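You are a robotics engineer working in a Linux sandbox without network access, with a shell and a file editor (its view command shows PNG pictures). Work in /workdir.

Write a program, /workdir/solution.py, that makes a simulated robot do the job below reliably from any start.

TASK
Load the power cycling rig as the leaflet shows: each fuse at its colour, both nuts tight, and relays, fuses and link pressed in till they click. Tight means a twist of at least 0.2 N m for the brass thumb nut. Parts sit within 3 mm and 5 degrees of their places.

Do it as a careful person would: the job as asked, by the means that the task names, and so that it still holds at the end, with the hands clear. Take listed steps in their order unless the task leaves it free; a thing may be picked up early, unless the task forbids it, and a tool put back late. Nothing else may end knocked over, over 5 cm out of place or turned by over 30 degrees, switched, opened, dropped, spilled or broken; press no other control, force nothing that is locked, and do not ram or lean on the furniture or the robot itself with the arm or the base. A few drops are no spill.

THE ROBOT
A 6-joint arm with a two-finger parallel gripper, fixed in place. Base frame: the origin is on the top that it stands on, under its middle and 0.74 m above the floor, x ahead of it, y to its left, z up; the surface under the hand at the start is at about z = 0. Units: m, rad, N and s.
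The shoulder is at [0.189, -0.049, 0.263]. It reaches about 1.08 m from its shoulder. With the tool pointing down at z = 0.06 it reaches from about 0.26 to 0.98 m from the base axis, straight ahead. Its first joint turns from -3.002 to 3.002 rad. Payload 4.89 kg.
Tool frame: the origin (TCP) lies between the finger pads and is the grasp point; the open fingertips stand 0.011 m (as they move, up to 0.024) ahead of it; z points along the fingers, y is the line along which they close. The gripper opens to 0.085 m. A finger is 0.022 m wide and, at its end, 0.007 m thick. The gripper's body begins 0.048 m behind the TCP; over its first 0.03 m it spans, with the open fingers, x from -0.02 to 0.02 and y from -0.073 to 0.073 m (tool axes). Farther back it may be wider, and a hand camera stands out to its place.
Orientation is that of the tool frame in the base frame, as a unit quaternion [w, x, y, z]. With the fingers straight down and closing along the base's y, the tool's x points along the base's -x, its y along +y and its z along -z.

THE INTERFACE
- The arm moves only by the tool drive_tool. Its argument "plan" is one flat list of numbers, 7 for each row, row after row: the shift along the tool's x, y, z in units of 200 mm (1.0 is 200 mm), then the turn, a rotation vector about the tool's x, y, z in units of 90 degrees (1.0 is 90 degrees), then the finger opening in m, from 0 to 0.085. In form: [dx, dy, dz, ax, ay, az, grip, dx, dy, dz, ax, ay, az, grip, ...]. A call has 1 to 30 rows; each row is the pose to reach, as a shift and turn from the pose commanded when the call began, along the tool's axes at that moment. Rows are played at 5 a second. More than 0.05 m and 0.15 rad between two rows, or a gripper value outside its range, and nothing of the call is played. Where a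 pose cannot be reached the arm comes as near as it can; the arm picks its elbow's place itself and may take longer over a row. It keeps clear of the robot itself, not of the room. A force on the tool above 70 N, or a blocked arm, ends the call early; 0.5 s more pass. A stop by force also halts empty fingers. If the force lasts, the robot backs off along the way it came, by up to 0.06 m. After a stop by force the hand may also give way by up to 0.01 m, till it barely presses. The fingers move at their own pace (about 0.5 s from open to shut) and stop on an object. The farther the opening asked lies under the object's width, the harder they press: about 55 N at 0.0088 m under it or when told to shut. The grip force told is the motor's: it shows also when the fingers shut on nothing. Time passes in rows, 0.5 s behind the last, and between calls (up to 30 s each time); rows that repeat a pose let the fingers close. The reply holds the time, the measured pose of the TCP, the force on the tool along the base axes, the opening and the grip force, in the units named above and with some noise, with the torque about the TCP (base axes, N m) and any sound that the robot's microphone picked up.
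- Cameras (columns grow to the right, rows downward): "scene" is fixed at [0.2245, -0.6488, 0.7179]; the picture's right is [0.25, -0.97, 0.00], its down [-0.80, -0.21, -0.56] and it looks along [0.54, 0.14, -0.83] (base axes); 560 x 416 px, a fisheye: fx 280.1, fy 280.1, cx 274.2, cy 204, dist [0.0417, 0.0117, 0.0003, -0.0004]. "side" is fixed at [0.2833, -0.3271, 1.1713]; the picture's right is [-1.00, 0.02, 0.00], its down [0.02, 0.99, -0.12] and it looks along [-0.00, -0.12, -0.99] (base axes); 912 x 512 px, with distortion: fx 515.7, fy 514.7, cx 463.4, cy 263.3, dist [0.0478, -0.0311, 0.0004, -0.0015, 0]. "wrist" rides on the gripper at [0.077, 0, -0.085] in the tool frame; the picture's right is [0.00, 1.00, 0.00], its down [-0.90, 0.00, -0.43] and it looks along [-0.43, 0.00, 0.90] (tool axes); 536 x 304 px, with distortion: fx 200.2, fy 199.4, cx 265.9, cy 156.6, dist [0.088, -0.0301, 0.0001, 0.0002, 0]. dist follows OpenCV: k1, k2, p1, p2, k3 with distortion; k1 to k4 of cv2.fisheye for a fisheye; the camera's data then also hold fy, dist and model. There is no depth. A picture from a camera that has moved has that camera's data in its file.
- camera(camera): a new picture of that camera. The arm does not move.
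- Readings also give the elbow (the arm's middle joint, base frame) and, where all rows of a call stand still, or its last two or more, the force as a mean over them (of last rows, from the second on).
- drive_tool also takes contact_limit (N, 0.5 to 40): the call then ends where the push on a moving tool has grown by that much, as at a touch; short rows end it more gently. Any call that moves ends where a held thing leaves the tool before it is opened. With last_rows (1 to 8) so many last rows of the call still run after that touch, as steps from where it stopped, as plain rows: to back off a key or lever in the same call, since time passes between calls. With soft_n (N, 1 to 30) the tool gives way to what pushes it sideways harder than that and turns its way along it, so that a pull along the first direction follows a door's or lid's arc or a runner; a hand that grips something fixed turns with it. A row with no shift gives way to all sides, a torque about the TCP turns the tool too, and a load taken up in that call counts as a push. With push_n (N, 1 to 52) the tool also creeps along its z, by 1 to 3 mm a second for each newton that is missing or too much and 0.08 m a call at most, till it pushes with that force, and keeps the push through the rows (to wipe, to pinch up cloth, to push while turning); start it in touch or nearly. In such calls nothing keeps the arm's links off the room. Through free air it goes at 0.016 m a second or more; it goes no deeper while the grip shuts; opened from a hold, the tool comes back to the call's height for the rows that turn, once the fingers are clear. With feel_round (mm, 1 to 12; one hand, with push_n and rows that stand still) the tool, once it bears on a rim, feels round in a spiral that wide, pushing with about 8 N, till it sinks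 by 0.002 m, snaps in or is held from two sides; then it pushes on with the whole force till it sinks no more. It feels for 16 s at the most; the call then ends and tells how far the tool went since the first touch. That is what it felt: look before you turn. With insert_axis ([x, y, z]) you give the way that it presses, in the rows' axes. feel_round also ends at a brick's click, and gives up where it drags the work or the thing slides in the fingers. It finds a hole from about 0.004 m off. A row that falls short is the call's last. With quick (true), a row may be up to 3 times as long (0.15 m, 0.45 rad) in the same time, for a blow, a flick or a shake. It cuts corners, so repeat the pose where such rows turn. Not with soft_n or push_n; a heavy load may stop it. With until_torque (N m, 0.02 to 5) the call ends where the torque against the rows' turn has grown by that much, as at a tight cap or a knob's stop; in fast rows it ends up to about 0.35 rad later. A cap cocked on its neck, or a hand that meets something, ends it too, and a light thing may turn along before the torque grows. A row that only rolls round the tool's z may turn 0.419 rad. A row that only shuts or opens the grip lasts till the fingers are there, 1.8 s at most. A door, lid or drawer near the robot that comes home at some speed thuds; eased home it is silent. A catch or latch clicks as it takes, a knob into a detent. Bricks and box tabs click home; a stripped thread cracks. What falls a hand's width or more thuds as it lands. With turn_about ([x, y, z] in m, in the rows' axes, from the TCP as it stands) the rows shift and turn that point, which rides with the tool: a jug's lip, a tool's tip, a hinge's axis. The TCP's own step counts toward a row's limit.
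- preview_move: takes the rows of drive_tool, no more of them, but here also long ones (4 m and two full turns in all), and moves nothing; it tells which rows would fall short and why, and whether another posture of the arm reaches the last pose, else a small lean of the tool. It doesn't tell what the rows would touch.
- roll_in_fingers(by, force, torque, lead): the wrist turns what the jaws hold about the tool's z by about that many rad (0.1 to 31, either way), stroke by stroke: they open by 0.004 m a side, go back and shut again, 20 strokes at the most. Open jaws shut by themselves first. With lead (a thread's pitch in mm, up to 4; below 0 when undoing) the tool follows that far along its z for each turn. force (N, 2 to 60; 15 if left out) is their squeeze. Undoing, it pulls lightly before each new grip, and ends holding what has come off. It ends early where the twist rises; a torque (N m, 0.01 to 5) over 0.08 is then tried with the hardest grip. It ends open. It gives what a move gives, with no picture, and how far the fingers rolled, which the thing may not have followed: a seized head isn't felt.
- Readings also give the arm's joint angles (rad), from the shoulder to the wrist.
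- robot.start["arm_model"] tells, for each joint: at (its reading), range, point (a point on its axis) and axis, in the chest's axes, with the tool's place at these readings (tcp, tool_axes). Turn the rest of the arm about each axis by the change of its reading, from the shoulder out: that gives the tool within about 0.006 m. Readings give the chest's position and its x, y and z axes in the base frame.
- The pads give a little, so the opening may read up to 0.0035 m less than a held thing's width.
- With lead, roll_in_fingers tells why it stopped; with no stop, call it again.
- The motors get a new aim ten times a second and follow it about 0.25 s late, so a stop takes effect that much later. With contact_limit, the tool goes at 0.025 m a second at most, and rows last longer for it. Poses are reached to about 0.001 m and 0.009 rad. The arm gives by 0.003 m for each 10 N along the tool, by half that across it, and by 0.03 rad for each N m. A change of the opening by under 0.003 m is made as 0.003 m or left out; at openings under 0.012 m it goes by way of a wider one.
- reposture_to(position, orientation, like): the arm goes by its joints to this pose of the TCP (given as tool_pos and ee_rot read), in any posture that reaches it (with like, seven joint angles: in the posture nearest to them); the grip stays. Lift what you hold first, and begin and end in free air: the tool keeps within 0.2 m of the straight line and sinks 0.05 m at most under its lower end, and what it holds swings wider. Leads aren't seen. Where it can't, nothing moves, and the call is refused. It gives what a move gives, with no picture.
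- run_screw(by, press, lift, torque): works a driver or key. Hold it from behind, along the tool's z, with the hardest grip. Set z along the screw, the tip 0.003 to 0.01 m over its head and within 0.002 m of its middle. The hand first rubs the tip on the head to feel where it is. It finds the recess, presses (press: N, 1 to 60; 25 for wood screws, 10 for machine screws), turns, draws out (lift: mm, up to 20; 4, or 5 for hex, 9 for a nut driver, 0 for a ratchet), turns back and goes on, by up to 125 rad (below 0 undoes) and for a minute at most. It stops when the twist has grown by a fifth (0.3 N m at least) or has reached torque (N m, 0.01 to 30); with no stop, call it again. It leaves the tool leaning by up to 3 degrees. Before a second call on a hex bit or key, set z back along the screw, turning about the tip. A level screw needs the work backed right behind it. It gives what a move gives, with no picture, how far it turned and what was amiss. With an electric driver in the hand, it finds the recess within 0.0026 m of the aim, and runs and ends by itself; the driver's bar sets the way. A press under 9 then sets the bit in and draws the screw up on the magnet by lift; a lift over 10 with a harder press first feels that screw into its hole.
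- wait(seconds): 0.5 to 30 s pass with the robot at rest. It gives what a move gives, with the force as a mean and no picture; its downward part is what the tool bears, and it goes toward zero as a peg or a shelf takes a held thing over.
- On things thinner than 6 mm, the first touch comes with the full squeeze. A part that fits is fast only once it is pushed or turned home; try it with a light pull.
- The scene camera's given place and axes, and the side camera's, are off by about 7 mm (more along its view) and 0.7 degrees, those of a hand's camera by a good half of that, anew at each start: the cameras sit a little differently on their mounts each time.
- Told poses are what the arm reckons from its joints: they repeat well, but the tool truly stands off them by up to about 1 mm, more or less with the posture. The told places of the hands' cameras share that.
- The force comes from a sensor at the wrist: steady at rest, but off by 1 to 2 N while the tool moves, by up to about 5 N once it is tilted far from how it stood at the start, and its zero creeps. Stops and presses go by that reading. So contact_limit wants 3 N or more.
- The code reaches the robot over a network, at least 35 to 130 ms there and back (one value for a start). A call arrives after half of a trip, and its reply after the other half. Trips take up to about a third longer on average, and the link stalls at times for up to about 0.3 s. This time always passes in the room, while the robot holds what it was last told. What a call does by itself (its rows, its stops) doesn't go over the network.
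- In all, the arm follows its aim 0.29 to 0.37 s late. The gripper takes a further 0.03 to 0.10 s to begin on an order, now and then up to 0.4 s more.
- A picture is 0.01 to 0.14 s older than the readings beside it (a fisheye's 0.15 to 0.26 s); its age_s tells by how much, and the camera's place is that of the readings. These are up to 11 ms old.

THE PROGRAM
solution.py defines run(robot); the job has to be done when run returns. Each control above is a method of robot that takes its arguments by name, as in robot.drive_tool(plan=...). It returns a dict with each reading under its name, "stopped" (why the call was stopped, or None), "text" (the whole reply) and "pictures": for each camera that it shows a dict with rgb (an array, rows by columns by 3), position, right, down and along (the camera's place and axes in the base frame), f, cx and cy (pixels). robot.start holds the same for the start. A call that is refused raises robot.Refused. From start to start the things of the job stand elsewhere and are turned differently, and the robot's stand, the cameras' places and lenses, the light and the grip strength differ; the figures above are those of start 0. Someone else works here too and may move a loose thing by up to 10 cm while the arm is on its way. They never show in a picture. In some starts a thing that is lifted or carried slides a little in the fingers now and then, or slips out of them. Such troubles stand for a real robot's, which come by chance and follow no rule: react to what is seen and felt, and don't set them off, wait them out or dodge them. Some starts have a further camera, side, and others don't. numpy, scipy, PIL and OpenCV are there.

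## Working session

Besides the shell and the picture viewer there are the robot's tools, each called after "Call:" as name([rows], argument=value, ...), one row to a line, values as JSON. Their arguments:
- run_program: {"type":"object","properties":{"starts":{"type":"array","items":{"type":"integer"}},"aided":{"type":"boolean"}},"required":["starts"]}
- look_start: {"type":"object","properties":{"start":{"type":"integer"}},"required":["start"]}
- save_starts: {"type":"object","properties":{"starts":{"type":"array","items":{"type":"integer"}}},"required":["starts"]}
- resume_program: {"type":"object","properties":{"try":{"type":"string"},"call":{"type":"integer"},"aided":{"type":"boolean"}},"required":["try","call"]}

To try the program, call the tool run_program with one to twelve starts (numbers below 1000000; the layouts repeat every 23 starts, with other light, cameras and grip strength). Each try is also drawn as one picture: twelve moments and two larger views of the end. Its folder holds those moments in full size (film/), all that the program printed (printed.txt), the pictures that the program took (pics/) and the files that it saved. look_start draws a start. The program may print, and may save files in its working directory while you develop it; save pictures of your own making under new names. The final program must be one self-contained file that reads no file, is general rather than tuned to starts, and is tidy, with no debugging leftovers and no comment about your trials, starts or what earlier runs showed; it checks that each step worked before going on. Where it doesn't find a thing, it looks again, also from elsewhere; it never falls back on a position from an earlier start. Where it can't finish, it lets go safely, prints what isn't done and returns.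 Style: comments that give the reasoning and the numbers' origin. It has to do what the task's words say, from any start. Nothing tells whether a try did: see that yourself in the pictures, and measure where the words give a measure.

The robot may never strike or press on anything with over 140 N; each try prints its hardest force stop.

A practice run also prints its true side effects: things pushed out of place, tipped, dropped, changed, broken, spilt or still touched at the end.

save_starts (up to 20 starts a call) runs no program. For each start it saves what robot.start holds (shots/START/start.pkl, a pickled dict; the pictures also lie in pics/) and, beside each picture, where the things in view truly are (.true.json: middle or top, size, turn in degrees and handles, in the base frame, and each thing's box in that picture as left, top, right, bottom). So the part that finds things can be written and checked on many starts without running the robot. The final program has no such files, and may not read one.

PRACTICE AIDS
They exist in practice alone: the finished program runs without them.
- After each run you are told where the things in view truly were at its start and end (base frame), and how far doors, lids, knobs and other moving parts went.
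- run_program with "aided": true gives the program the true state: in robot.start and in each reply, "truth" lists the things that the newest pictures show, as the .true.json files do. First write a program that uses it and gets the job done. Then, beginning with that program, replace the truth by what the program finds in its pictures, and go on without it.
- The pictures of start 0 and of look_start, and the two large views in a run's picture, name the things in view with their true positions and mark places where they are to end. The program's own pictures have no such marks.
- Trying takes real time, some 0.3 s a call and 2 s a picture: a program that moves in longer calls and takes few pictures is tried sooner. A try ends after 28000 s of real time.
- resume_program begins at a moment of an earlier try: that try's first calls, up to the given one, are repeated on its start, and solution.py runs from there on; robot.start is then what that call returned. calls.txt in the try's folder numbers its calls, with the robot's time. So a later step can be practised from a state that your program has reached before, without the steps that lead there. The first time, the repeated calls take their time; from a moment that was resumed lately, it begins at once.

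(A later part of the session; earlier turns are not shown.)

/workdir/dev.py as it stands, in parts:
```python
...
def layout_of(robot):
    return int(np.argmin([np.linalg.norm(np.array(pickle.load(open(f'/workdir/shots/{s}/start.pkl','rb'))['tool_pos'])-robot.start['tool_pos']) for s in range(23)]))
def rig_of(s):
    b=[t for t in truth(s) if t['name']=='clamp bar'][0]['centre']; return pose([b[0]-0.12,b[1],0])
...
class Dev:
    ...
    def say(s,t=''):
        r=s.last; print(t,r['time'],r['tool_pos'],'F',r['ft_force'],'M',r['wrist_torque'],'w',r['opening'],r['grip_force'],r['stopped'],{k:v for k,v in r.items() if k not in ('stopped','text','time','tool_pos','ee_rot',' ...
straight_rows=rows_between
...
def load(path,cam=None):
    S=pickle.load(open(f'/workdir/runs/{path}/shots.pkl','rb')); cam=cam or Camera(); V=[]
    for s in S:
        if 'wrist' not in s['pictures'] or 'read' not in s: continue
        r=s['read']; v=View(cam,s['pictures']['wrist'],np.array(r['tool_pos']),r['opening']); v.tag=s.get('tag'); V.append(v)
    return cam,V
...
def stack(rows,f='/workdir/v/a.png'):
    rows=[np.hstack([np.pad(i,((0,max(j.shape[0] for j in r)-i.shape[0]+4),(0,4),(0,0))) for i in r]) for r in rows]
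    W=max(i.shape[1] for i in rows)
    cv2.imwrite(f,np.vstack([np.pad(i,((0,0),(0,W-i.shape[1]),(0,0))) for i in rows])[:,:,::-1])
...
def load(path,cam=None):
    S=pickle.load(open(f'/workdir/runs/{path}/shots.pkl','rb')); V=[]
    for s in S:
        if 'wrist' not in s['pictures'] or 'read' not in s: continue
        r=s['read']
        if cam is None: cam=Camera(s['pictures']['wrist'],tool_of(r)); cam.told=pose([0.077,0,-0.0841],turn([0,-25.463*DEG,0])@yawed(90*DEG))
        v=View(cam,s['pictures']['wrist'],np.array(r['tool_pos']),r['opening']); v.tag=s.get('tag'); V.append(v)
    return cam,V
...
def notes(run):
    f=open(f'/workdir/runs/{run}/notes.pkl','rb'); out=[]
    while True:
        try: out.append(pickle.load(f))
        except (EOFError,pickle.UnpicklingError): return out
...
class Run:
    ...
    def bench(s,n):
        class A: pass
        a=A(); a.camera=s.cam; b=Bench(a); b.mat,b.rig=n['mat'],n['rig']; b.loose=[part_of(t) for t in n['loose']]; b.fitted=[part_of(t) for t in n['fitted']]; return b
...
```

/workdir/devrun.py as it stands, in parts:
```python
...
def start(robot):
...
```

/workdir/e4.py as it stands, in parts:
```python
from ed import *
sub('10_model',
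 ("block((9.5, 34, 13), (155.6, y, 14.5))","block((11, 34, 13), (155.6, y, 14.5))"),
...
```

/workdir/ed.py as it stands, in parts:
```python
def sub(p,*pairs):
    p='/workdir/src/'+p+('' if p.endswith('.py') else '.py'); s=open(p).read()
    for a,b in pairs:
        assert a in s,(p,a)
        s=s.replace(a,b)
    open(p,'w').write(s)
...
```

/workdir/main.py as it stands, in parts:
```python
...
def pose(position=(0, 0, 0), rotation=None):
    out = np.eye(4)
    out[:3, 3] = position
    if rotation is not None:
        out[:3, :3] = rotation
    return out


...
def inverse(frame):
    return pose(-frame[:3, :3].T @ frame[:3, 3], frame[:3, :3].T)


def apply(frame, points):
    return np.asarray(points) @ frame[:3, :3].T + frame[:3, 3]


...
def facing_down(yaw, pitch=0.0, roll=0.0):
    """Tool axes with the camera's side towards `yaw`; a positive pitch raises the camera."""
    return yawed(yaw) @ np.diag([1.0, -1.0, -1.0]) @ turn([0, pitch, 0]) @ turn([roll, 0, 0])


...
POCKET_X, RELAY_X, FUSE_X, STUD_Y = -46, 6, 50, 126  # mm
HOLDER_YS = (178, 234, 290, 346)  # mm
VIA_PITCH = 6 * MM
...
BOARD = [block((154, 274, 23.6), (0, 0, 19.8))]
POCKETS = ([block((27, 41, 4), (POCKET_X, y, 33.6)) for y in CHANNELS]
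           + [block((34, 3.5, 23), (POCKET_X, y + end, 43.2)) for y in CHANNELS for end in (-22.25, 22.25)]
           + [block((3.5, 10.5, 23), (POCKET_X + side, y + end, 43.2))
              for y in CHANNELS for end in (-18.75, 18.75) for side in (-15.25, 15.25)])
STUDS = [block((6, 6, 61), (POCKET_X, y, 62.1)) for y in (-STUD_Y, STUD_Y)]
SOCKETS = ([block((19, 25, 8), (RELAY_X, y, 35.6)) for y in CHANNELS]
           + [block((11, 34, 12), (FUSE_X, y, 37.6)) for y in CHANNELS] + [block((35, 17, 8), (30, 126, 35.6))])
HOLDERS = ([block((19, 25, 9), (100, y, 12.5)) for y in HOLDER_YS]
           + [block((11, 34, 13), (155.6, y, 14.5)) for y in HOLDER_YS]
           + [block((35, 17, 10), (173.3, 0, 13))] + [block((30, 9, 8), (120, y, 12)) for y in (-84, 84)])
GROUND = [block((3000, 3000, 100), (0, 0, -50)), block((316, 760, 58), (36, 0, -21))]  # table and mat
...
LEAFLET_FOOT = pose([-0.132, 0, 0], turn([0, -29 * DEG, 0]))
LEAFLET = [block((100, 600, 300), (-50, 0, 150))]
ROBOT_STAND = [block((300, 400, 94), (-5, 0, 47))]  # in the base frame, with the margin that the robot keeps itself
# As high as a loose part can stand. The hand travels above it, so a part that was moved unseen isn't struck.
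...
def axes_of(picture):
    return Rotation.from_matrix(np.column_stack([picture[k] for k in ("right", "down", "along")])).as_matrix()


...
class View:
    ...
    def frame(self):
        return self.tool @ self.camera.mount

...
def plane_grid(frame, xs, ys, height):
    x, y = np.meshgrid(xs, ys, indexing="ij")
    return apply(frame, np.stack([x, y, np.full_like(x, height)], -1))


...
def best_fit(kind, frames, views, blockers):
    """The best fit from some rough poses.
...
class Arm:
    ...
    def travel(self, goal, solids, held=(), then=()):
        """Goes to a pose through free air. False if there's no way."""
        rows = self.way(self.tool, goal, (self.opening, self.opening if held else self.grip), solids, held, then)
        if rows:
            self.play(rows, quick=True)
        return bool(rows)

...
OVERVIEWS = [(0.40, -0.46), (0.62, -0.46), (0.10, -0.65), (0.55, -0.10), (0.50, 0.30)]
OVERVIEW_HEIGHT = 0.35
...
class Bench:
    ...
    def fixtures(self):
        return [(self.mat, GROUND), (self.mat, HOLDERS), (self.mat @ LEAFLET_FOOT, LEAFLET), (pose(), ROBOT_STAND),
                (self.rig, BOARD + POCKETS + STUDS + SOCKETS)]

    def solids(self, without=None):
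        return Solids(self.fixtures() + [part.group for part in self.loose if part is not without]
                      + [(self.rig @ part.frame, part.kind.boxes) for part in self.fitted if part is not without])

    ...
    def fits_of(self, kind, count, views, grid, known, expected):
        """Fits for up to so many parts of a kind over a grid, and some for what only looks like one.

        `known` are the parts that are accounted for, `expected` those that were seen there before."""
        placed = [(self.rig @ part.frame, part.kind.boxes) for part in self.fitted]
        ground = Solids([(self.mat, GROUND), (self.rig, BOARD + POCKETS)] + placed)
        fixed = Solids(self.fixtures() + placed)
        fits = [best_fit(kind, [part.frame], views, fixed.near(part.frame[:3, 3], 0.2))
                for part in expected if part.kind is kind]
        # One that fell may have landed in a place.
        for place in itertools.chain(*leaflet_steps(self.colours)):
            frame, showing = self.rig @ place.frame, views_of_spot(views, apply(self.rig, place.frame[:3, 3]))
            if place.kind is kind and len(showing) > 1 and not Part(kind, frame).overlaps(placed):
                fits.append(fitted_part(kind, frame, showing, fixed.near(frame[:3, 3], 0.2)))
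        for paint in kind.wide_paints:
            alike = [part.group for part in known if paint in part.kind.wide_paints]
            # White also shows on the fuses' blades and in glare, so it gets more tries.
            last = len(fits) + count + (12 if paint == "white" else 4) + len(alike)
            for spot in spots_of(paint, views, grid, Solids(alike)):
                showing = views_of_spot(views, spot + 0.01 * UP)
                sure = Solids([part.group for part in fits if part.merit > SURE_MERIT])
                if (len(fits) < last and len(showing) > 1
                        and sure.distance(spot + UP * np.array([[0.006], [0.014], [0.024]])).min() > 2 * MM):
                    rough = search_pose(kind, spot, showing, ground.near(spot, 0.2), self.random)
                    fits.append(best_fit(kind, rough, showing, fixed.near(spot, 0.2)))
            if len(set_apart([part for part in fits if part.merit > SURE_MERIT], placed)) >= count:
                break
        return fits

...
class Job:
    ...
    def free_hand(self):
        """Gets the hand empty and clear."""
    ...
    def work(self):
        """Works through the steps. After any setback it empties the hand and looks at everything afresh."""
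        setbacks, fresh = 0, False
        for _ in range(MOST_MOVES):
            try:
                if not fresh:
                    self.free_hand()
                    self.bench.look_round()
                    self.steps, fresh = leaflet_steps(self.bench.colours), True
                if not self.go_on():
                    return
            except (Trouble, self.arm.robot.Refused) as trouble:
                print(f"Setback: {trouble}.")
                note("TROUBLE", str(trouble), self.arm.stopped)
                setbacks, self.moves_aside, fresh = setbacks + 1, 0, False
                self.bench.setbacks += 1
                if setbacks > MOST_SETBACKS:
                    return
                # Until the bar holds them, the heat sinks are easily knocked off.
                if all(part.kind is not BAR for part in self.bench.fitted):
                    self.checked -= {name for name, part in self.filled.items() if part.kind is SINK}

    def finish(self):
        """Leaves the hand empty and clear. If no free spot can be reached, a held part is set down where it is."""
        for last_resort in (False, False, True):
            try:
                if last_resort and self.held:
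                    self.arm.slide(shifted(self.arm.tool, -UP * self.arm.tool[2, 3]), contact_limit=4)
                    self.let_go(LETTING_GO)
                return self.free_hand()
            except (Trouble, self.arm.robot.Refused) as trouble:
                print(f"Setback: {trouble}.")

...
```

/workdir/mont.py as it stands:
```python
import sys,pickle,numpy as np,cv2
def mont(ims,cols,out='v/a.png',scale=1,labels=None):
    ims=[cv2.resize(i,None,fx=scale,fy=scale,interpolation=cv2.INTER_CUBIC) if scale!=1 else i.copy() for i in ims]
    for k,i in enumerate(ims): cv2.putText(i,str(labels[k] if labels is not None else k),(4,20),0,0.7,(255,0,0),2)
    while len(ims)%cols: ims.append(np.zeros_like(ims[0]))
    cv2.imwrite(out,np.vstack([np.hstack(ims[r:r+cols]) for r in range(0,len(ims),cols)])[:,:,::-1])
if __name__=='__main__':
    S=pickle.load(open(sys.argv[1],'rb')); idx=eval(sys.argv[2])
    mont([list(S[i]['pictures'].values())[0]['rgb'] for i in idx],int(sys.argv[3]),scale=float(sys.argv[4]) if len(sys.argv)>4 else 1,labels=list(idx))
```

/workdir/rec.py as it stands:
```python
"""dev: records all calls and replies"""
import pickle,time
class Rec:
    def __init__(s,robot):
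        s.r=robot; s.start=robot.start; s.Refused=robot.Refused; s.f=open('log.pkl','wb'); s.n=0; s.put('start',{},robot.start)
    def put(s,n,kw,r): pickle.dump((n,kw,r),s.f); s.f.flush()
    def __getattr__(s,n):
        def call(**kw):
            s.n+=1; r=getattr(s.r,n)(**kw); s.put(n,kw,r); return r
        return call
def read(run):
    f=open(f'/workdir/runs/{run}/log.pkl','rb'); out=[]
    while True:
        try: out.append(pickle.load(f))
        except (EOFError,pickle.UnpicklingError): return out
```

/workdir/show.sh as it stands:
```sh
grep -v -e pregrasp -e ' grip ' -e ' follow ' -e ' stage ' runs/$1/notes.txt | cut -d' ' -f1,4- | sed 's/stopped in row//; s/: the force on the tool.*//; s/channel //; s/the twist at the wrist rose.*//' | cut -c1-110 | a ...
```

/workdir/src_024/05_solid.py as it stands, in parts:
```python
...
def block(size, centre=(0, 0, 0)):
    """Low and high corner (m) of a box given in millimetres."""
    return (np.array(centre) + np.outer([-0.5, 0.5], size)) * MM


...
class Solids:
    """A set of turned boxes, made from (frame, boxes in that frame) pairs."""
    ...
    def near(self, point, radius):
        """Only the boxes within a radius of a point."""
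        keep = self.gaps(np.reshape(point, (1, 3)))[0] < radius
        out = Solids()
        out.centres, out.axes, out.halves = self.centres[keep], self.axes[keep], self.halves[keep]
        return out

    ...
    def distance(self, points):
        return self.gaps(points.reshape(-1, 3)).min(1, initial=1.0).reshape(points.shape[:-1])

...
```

```bash
cd /workdir; for r in runs/023_* runs/027_*; do echo "$r: $(grep TROUBLE $r/notes.txt | cut -d' ' -f1,5- | sed 's/stopped in row.*//' | cut -c1-60 | tr '\n' ';')"; done; bash show.sh 027_start97 150 262;  bash show.sh 027_start97 690 830
```

```text
runs/023_start59: 122 the module isn't where it was ;
runs/023_start60: 214 the heat sink isn't where it was ;
runs/023_start61: 
runs/023_start62: 762 the hand can't take the orange fuse ;837 the hand can't take the orange fuse ;893 the hand can't take the orange fuse ;958 the hand can't take the orange fuse ;1014 the hand can't take the orange fuse ;1081 the hand can't take the orange fuse ;1138 the hand can't take the orange fuse ;1204 the hand can't take the orange fuse ;1260 the hand can't take the orange fuse ;1326 the hand can't take the orange fuse ;1382 the hand can't take the orange fuse ;1448 the hand can't take the orange fuse ;1504 the hand can't take the orange fuse ;
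runs/023_start63: 122 there is no part in the fingers ;766 there is no part in the fingers ;1006 the link doesn't go in ;
runs/023_start64: 724 the fingers met something beside the red fuse ;
runs/023_start65: 70 there is no part in the fingers ;179 there is no part in the fingers ;331 there is no part in the fingers ;418 there is no part in the fingers ;485 there is no part in the fingers ;570 no part was found for channel 4's module ;626 no part was found for channel 4's module ;681 no part was found for channel 4's module ;727 no part was found for channel 4's module ;782 no part was found for channel 4's module ;828 no part was found for channel 4's module ;883 no part was found for channel 4's module ;929 no part was found for channel 4's module ;
runs/023_start66: 127 there is no part in the fingers ;263 there is no part in the fingers ;452 there is no part in the fingers ;616 there is no part in the fingers ;907 there is no part in the fingers ;1036 channel 3's relay doesn't go in ;1314 there is no part in the fingers ;1392 channel 2's yellow fuse isn't in its place ;
runs/023_start69: 
runs/023_start70: 274 there is no part in the fingers ;389 there is no part in the fingers ;489 there is no part in the fingers ;643 there is no part in the fingers ;721 there is no part in the fingers ;1008 there is no part in the fingers ;1107 there is no part in the fingers ;
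runs/023_start71: 620 no part was found for channel 4's relay ;937 there is no part in the fingers ;
runs/023_start74: 97 there is no part in the fingers ;638 the relay isn't where it was ;927 there is no part in the fingers ;
runs/027_start103: 505 the fingers met something beside the relay ;587 the fingers met something beside the relay ;652 the fingers met something beside the relay ;725 the fingers met something beside the relay ;
runs/027_start97: 203 there is no part in the fingers ;773 the hand can't get a close view ;
 | 151 hover 0.492 [-0.7 0.0 -0.5] [0.0 -0.1 -0.0] | 157 pressed -0.591 
168 close module 0.995 [204.0 -378.8 11.1] 17.2 | 177 move None 11.6 45.5 50
193 close module 0.982 [-51.7 -241.3 13.3] 1.94 | 201 move 4's module 21.7 1.94 0
203 TROUBLE there is no part in the fingers  5: the held thing left the tool; the commanded pose is now the me
260 survey 17 3

696 close relay 0.908 [49.3 265.0 15.8] 87.6 | 704 move 2's relay 15.9 32.6 55 | 707 hover 0.428 [0.3 0.0 0.2] [0.0 -0.0 -0.0] | 717 pressed -0.0794 snap
729 close relay 0.912 [61.6 167.7 15.8] 89.6 | 737 move None 21 0.867 0
751 close relay 0.935 [24.2 193.7 15.6] 89.8 | 759 move 3's relay 16.6 24.8 65 | 762 hover 0.417 [-0.1 0.1 -0.1] [0.0 -0.0 -0.0] | 771 pressed 0.291 snap
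773 TROUBLE the hand can't get a close view 
820 survey 6 14
829 inspect 1's relay 0.736 [0.8 -0.4 1.6] 3.23
829 inspect 2's relay 0.757 [-0.0 -0.1 -0.3] 3.83
829 inspect 3's relay 0.78 [0.5 0.3 -0.2] 3.23
```

```bash
cd /workdir; export OMP_NUM_THREADS=1 OPENBLAS_NUM_THREADS=1; python3 - <<'EOF'
from dev import *
n=[n for n in notes('027_start97') if n['tag']=='TROUBLE'][1]
for t in n['loose']: print(t[0],apply(inverse(n['mat']),t[1][:3,3]).round(3),round(t[2],2))
# ghosts over all logged runs: loose parts far outside the mat
import collections
for run in sorted(glob.glob('runs/023_*')+glob.glob('runs/027_*')):
    run=os.path.basename(run); seen={}
    for n in notes(run):
        for t in n['loose']:
            p=apply(inverse(n['mat']),t[1][:3,3])
            if p[0]<-0.125 or p[0]>0.26 or abs(p[1])>0.46 or p[2]>0.09: seen.setdefault((t[0],*p.round(2)),(n['call'],round(t[2],2)))
    print(run,[(k[0],[float(x) for x in k[1:]],v[0],float(v[1])) for k,v in seen.items()])
EOF
grep -v follow runs/023_start63/notes.txt | awk '$1>975' | cut -d' ' -f1,4- | cut -c1-130
```

```text
orange fuse [0.185 0.318 0.012] 1.03
green fuse [0.186 0.239 0.012] 1.01
yellow fuse [0.18  0.186 0.012] 0.93
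relay [-0.152  0.082  0.008] 0.85
red fuse [0.182 0.383 0.011] 0.82
clamp bar [-0.347 -0.323  0.008] 0.7
clamp bar [0.134 0.009 0.008] 0.68
link [0.216 0.068 0.007] 0.84
relay [0.041 0.085 0.048] 0.66
023_start59 []
023_start60 []
023_start61 []
023_start62 []
023_start63 []
023_start64 []
023_start65 []
023_start66 []
023_start69 []
023_start70 []
023_start71 []
023_start74 [('clamp bar', [-0.32, -0.29, 0.02], 280, 0.67), ('clamp bar', [-0.17, -0.26, 0.04], 328, 0.6)]
027_start103 []
027_start97 [('relay', [-0.15, 0.08, 0.01], 50, 0.8), ('clamp bar', [-0.3, -0.06, 0.01], 59, 0.85), ('clamp bar', [-0.35, -0.32, 0.01], 354, 0.7)]
980 pregrasp 1.05 1.2
983 grip 0.034 0.0339 [1.8 1.5 2.8]
984 move the link 9.03 35.1 55
993 hover 0.776 [-2.5 -0.0 1.4] [0.0 -0.0 -0.1]
996 stage [0.0 -0.1 -2.8] [-0.3 1.7 8.6]  [0.1 -0.5 2.7 6.2 -2.3 5.4]
997 stage [-0.3 0.3 -2.6] [-0.5 -0.2 15.3]  [0.0 -0.3 2.9 6.6 -4.1 4.1]
998 stage [-0.1 -0.1 -2.8] [-0.1 2.0 25.3]  [0.1 -0.6 2.7 9.6 -2.6 3.0]
999 stage [-0.3 0.4 -2.6] [0.4 -0.9 32.2]  [0.0 -0.4 2.8 8.7 -3.5 2.3]
1000 stage [-0.3 0.3 -2.7] [-0.0 0.8 38.0]  [0.0 -0.5 2.9 8.1 -3.4 1.3]
1001 stage [-0.3 -0.0 -3.0] [1.3 -1.1 44.1]  [-0.1 -0.6 3.0 8.1 -2.3 0.5]
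1002 stage [-0.5 -0.6 -3.6] [-1.2 -2.4 50.4]  [-0.0 -0.6 3.0 7.6 -0.9 1.0]
1003 stage [-0.5 -0.8 -3.8] [-1.7 0.5 57.7]  [0.0 -0.6 2.9 6.7 -0.2 1.5]
1004 stage [-0.6 -0.7 -3.8] [2.6 -1.1 55.0]  [-0.1 -0.5 2.9 5.6 0.1 1.7]
1005 pressed -3.81 
1006 TROUBLE the link doesn't go in 
1068 survey 1 19
1077 close link 0.912 [53.9 185.7 16.4] 80.7
1081 pregrasp 0.912 0.784
1084 grip 0.034 0.0339 [0.4 -0.7 3.1]
1085 move the link 16.6 45.7 35
1089 hover 0.38 [0.1 -0.0 0.1] [-0.0 -0.0 0.0]
1092 stage [0.3 -1.0 5.4] [-4.6 -7.9 -5.0]  [0.0 0.0 3.0 0.0 0.0 0.0]
1093 stage [0.3 -0.9 5.3] [-3.6 -5.2 3.5]  [0.6 0.3 4.5 -4.2 2.3 -0.1]
1094 stage [-0.1 -0.8 4.0] [-2.6 -3.5 8.8]  [0.7 0.8 4.5 -6.1 3.8 -0.8]
1095 stage [-0.3 -0.7 3.1] [-1.3 0.3 16.3]  [0.8 0.8 4.5 -10.4 2.3 -1.2]
1096 stage [-0.3 -0.7 3.1] [2.3 2.0 26.2]  [0.6 0.6 4.5 -12.4 1.7 -1.5]
1097 stage [-0.4 -0.7 2.9] [3.1 4.8 34.8]  [0.5 0.4 4.5 -10.0 0.9 -1.5]
1098 stage [-0.5 0.9 0.7] [4.4 7.9 40.5] snap [0.5 0.4 4.5 -9.4 -0.3 -0.7]
1099 pressed 0.701 snap
1110 inspect the link 0.967 [-0.3 -0.2 0.0] 0.646
```

```bash
cd /workdir; export OMP_NUM_THREADS=1 OPENBLAS_NUM_THREADS=1; cat > t67.py <<'EOF'
from dev import *
ims=[]
for s in range(23):
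    st=pickle.load(open(f'shots/{s}/start.pkl','rb')); P=st['pictures']
    print(s,st['tool_pos'],rig_of(s)[:2,3].round(3),list(P))
    if 'side' not in P: continue
    p=P['side']; F=pose(p['position'],axes_of(p))
    g=plane_grid(pose(),np.arange(-0.5,0.3,0.003),np.arange(-1.1,0.0,0.003),0); l=apply(inverse(F),g)
    uv=cv2.projectPoints(l.reshape(-1,3),np.zeros(3),np.zeros(3),np.array([[p['f'],0,p['cx']],[0,p['fy'],p['cy']],[0,0,1]]),np.array(p['dist'],float))[0].reshape(g.shape[:2]+(2,)).astype(np.float32)
    im=cv2.remap(np.asarray(p['rgb'],np.uint8),uv,None,cv2.INTER_LINEAR)
    for x in np.arange(-0.4,0.3,0.1):
        r=int(round((x+0.5)/0.003)); im[r,::4]=(255,0,0); cv2.putText(im,'%.1f'%x,(0,r-2),0,0.4,(255,0,255),1)
    cv2.putText(im,str(s),(330,20),0,0.6,(255,0,0),2); ims.append(im)
stack([ims[k:k+4] for k in range(0,len(ims),4)])
EOF
python3 t67.py
```

```text
0 [-0.0905, -0.7705, 0.3004] [ 0.244 -0.44 ] ['scene', 'wrist', 'side']
1 [0.4674, -0.0987, 0.2812] [ 0.344 -0.54 ] ['scene', 'wrist', 'side']
2 [0.4542, -0.3909, 0.293] [ 0.244 -0.49 ] ['scene', 'wrist', 'side']
3 [0.0089, -0.6441, 0.3533] [ 0.294 -0.49 ] ['scene', 'wrist', 'side']
4 [-0.0223, -0.5598, 0.3197] [ 0.294 -0.39 ] ['scene', 'wrist', 'side']
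5 [0.2542, -0.4906, 0.3428] [ 0.344 -0.54 ] ['scene', 'wrist', 'side']
6 [-0.0336, -0.5595, 0.3576] [ 0.294 -0.54 ] ['scene', 'wrist', 'side']
7 [0.3533, -0.2737, 0.3418] [ 0.244 -0.39 ] ['scene', 'wrist', 'side']
8 [0.6133, -0.0483, 0.3352] [ 0.244 -0.44 ] ['scene', 'wrist', 'side']
9 [0.5404, -0.226, 0.2885] [ 0.294 -0.44 ] ['scene', 'wrist', 'side']
10 [0.198, -0.4233, 0.3544] [ 0.194 -0.54 ] ['scene', 'wrist', 'side']
11 [0.3307, -0.3084, 0.3136] [ 0.244 -0.49 ] ['scene', 'wrist', 'side']
12 [0.2285, -0.3792, 0.3272] [ 0.244 -0.49 ] ['scene', 'wrist', 'side']
13 [0.1469, -0.4741, 0.3277] [ 0.394 -0.39 ] ['scene', 'wrist', 'side']
14 [-0.0196, -0.4955, 0.2802] [ 0.344 -0.54 ] ['scene', 'wrist', 'side']
15 [0.3504, -0.2562, 0.3451] [ 0.194 -0.49 ] ['scene', 'wrist', 'side']
16 [0.4947, -0.2686, 0.2578] [ 0.244 -0.44 ] ['scene', 'wrist', 'side']
17 [0.1873, -0.559, 0.2878] [ 0.244 -0.49 ] ['scene', 'wrist', 'side']
18 [0.3689, -0.3777, 0.3573] [ 0.244 -0.44 ] ['scene', 'wrist', 'side']
19 [0.3965, -0.3504, 0.2668] [ 0.294 -0.54 ] ['scene', 'wrist', 'side']
20 [0.3617, -0.3418, 0.2899] [ 0.244 -0.54 ] ['scene', 'wrist', 'side']
21 [0.0774, -0.6341, 0.3285] [ 0.294 -0.54 ] ['scene', 'wrist', 'side']
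22 [0.6054, -0.0753, 0.2891] [ 0.294 -0.54 ] ['scene', 'wrist', 'side']
```

View /workdir/v/a.png

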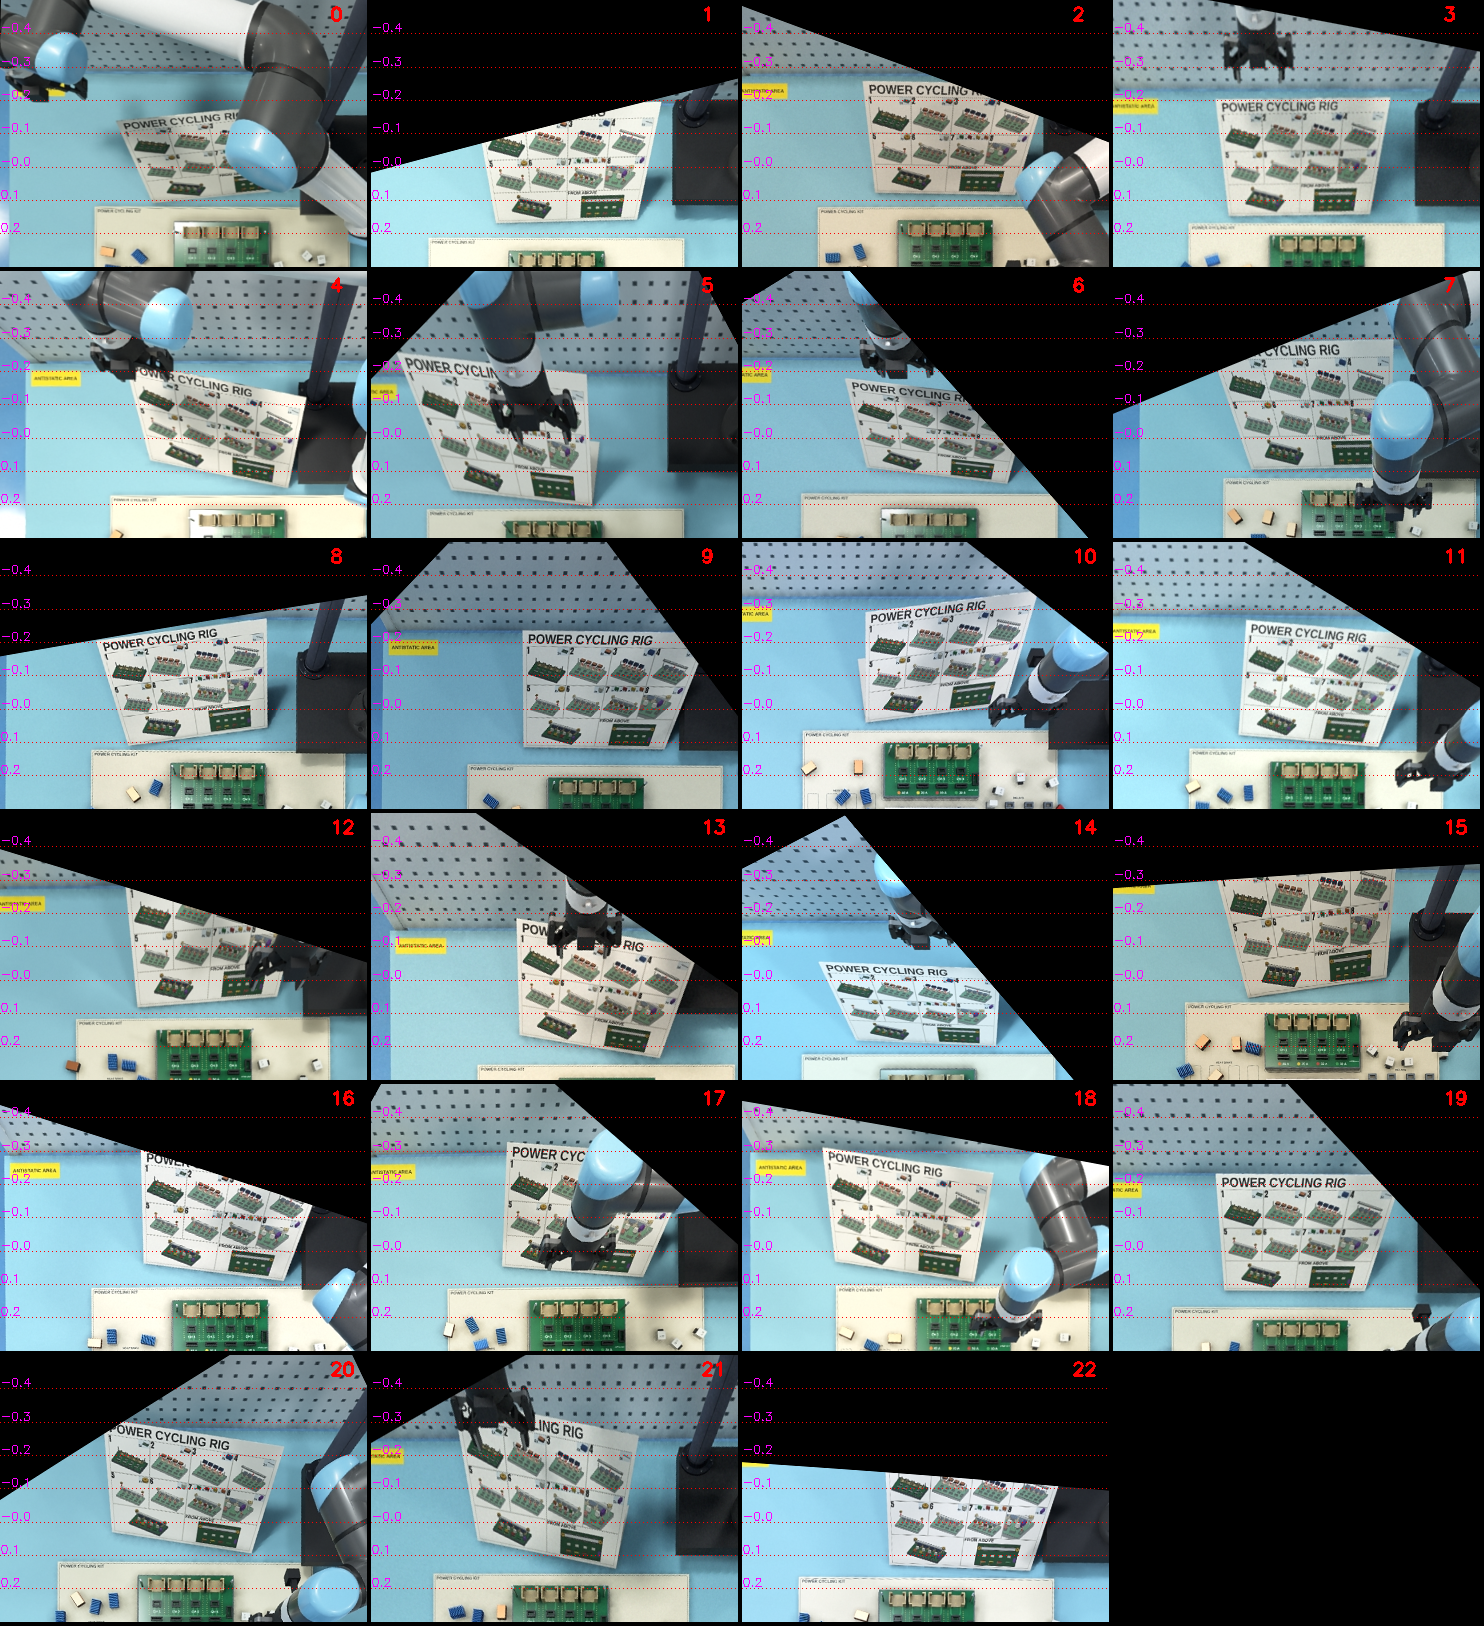

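```bash
cd /workdir; export OMP_NUM_THREADS=1 OPENBLAS_NUM_THREADS=1; cat ed.py; cat > e6.py <<'EOF'
from ed import *
sub('10_model','HOLDER_YS = (178, 234, 290, 346)','HOLDER_YS = (178, 235, 292, 349)')
sub('10_model','(155.6, y, 14.5)','(156, y, 14.5)')
sub('10_model','(173.3, 0, 13))] + [block((30, 9, 8), (120, y, 12)) for y in (-84, 84)])','(173, 0, 13))] + [block((30, 9, 8), (120, y, 12)) for y in (-84.5, 84.5)])')
sub('10_model','''ROBOT_STAND = [''','''PEGBOARD = [block((100, 3000, 2000), (-570, 0, 1000))]  # the bench's back wall
# No part gets into or behind the leaflet, or far back beside it; but its pictures and edges pass for parts there.
OUT_OF_BOUNDS = [block((400, 600, 1000), (-332, 0, 0)), block((1000, 3000, 1000), (-750, 0, 0))]
ROBOT_STAND = [''')
sub('70_bench','''        return [(self.mat, GROUND), (self.mat, HOLDERS), (self.mat @ LEAFLET_FOOT, LEAFLET), (pose(), ROBOT_STAND),
                (self.rig, BOARD + POCKETS + STUDS + SOCKETS)]''','''        return [(self.mat, GROUND), (self.mat, HOLDERS), (self.mat @ LEAFLET_FOOT, LEAFLET), (self.mat, PEGBOARD),
                (pose(), ROBOT_STAND), (self.rig, BOARD + POCKETS + STUDS + SOCKETS)]''')
sub('70_bench','''                    fits.append(best_fit(kind, rough, showing, fixed.near(spot, 0.2)))
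''','''                    part = best_fit(kind, rough, showing, fixed.near(spot, 0.2))
                    part.merit *= Solids([(self.mat, OUT_OF_BOUNDS)]).distance(part.frame[:3, 3]) > 0
                    fits.append(part)
''')
sub('80_job','''                return self.free_hand()
''','''                self.free_hand()
                if self.bench.mat is not None:
                    self.arm.travel(pose([*OVERVIEWS[0], OVERVIEW_HEIGHT], facing_down(np.pi)), self.bench.solids())
                return
''')
EOF
cat t17.py; sed -n 1,80p src/05_solid.py
```

```text
def sub(p,*pairs):
    p='/workdir/src/'+p+('' if p.endswith('.py') else '.py'); s=open(p).read()
    for a,b in pairs:
        assert a in s,(p,a)
        s=s.replace(a,b)
    open(p,'w').write(s)
def between(p,a,b,new):
    p='/workdir/src/'+p+('' if p.endswith('.py') else '.py'); s=open(p).read(); i=s.index(a); j=s.index(b,i) if b else len(s)
    open(p,'w').write(s[:i]+new+s[j:])
from dev import *
from geo import tpose
KN={'test module':MODULE,'heat sink':SINK,'clamp bar':BAR,'plug-in relay':RELAY,**{c+' fuse':k for c,k in FUSES.items()}}
def err(kind,f,t,dx):
    d=np.linalg.norm(f[:3,3]-dx-t['centre'])*1000; tilt=angle_between(f[:3,2],UP)/DEG
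    if kind is BAR: tilt=min(tilt,180-tilt)
    return d,abs(tilt-t['tilt'])
class A: pass
def job(s):
    cam,V,rig=dataset(s); V=V[5:]; cam.white=mat_colour(V,rig); a=A(); b=Bench(a); b.mat=b.rig=rig; b.colours=['orange','yellow','red','green']; t0=time.time()
    P=b.parts_in([b.painted(v) for v in V],b.ground_grid(apply(rig,[0.05,0,0]),0.22,0.48))
    pickle.dump((rig,[(p.kind.name,p.frame,p.merit) for p in P]),open(f'v/parts{s}.pkl','wb'))
    dx=rig[:3,3]-rig_of(s%23)[:3,3]-[0.0007,0,0]; out='%d n=%d %.0fs min %.2f'%(s,len(P),time.time()-t0,min(p.merit for p in P))
    for t in truth(s%23):
        kind=KN[t['name']]; c=[p for p in P if p.kind is kind]
        if not c: out+=' none '+kind.name; continue
        p=min(c,key=lambda p:err(kind,p.frame,t,dx)[0]); d,an=err(kind,p.frame,t,dx)
        if d>2.5 or an>8: out+=' | %s d%.1f a%.0f m%.2f'%(kind.name,d,an,p.merit)
    print(out,flush=True)
if __name__=='__main__':
    import multiprocessing as mp
    cv2.setNumThreads(1)
    with mp.Pool(2) as p: p.map(job,ALL,1)
# ---------------------------------------------------------------- solids

def block(size, centre=(0, 0, 0)):
    """Low and high corner (m) of a box given in millimetres."""
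    return (np.array(centre) + np.outer([-0.5, 0.5], size)) * MM


def corners_of(box):
    return np.array(list(itertools.product(*np.transpose(box))))


def separation(offsets, axes, own, other):
    """Gaps between pairs of boxes, by separating axes. The second box's offset and axes are in the first's frame."""
    spans = np.abs(axes)
    gaps = [np.abs(offsets) - own - np.einsum("nij,nj->ni", spans, other),
            np.abs(np.einsum("ni,nij->nj", offsets, axes)) - other - np.einsum("ni,nij->nj", own, spans)]
    for i, a, b in ((0, 1, 2), (1, 2, 0), (2, 0, 1)):
        gap = (np.abs(offsets[:, b, None] * axes[:, a] - offsets[:, a, None] * axes[:, b])
               - own[:, a, None] * spans[:, b] - own[:, b, None] * spans[:, a]
               - other[:, [1, 2, 0]] * spans[:, i, [2, 0, 1]] - other[:, [2, 0, 1]] * spans[:, i, [1, 2, 0]])
        sine = np.sqrt(np.maximum(1 - axes[:, i] ** 2, 1e-6))
        gaps.append(np.where(sine > 0.05, gap / sine, -1))  # parallel edges give no axis
    return np.max(gaps, (0, 2), initial=-1)


class Solids:
    """A set of turned boxes, made from (frame, boxes in that frame) pairs."""

    def __init__(self, groups=()):
        self.groups = list(groups)
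        rows = [(apply(frame, np.mean(box, 0)), frame[:3, :3], (box[1] - box[0]) / 2)
                for frame, boxes in self.groups for box in boxes]
        self.centres, self.axes, self.halves = (np.array([row[k] for row in rows], np.float32).reshape(shape)
                                                for k, shape in enumerate([(-1, 3), (-1, 3, 3), (-1, 3)]))

    def near(self, point, radius):
        """Only the boxes within a radius of a point."""
        keep = self.gaps(np.reshape(point, (1, 3)))[0] < radius
        out = Solids()
        out.centres, out.axes, out.halves = self.centres[keep], self.axes[keep], self.halves[keep]
        return out

    def local(self, points):
        turned = np.asarray(points, np.float32) @ self.axes.transpose(1, 0, 2).reshape(3, -1)
        return turned.reshape(len(points), len(self.axes), 3) - np.einsum("bi,bij->bj", self.centres, self.axes)

    def gaps(self, points):
        """Signed distance of each point from each box."""
        x, y, z = np.moveaxis(np.abs(self.local(points)) - self.halves, -1, 0)
        outside = np.sqrt(np.maximum(x, 0) ** 2 + np.maximum(y, 0) ** 2 + np.maximum(z, 0) ** 2)
        return outside + np.minimum(np.maximum(np.maximum(x, y), z), 0)

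    def distance(self, points):
        return self.gaps(points.reshape(-1, 3)).min(1, initial=1.0).reshape(points.shape[:-1])

    def clearance(self, frames, boxes, cap):
        """For boxes placed at each of the frames, their least gap to these solids; gaps over `cap` read as `cap`."""
        boxes = np.asarray(boxes, np.float32)
        halves = (boxes[:, 1] - boxes[:, 0]) / 2
        centres = np.einsum("fij,bj->fbi", frames[:, :3, :3], boxes.mean(1)) + frames[:, None, :3, 3]
        rough = self.gaps(centres.reshape(-1, 3)).reshape(len(frames), len(boxes), len(self.axes))
        frame, box, solid = np.nonzero(rough < np.linalg.norm(halves, axis=1)[:, None] + cap)
        turned = self.axes[solid].transpose(0, 2, 1)
        gaps = separation(np.einsum("nij,nj->ni", turned, centres[frame, box] - self.centres[solid]),
                          turned @ frames[frame, :3, :3], self.halves[solid], halves[box])
        out = np.full(len(frames), float(cap))
        np.minimum.at(out, frame, gaps)
        return out

    def hide(self, points, eye):
        """Which points have a box between them and the eye."""
        start = self.local(points + unit(eye - points) * 0.4 * MM)
        way = self.local(eye[None]) - start
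        way[way == 0] = 1e-9
        halves = np.copysign(self.halves - 0.05 * MM, way)
        enter, leave = ((-halves - start) / way).max(-1), ((halves - start) / way).min(-1)
        return ((enter < leave) & (leave > 0) & (enter < 1)).any(1)


def spread_over(low, high, pitch):
```

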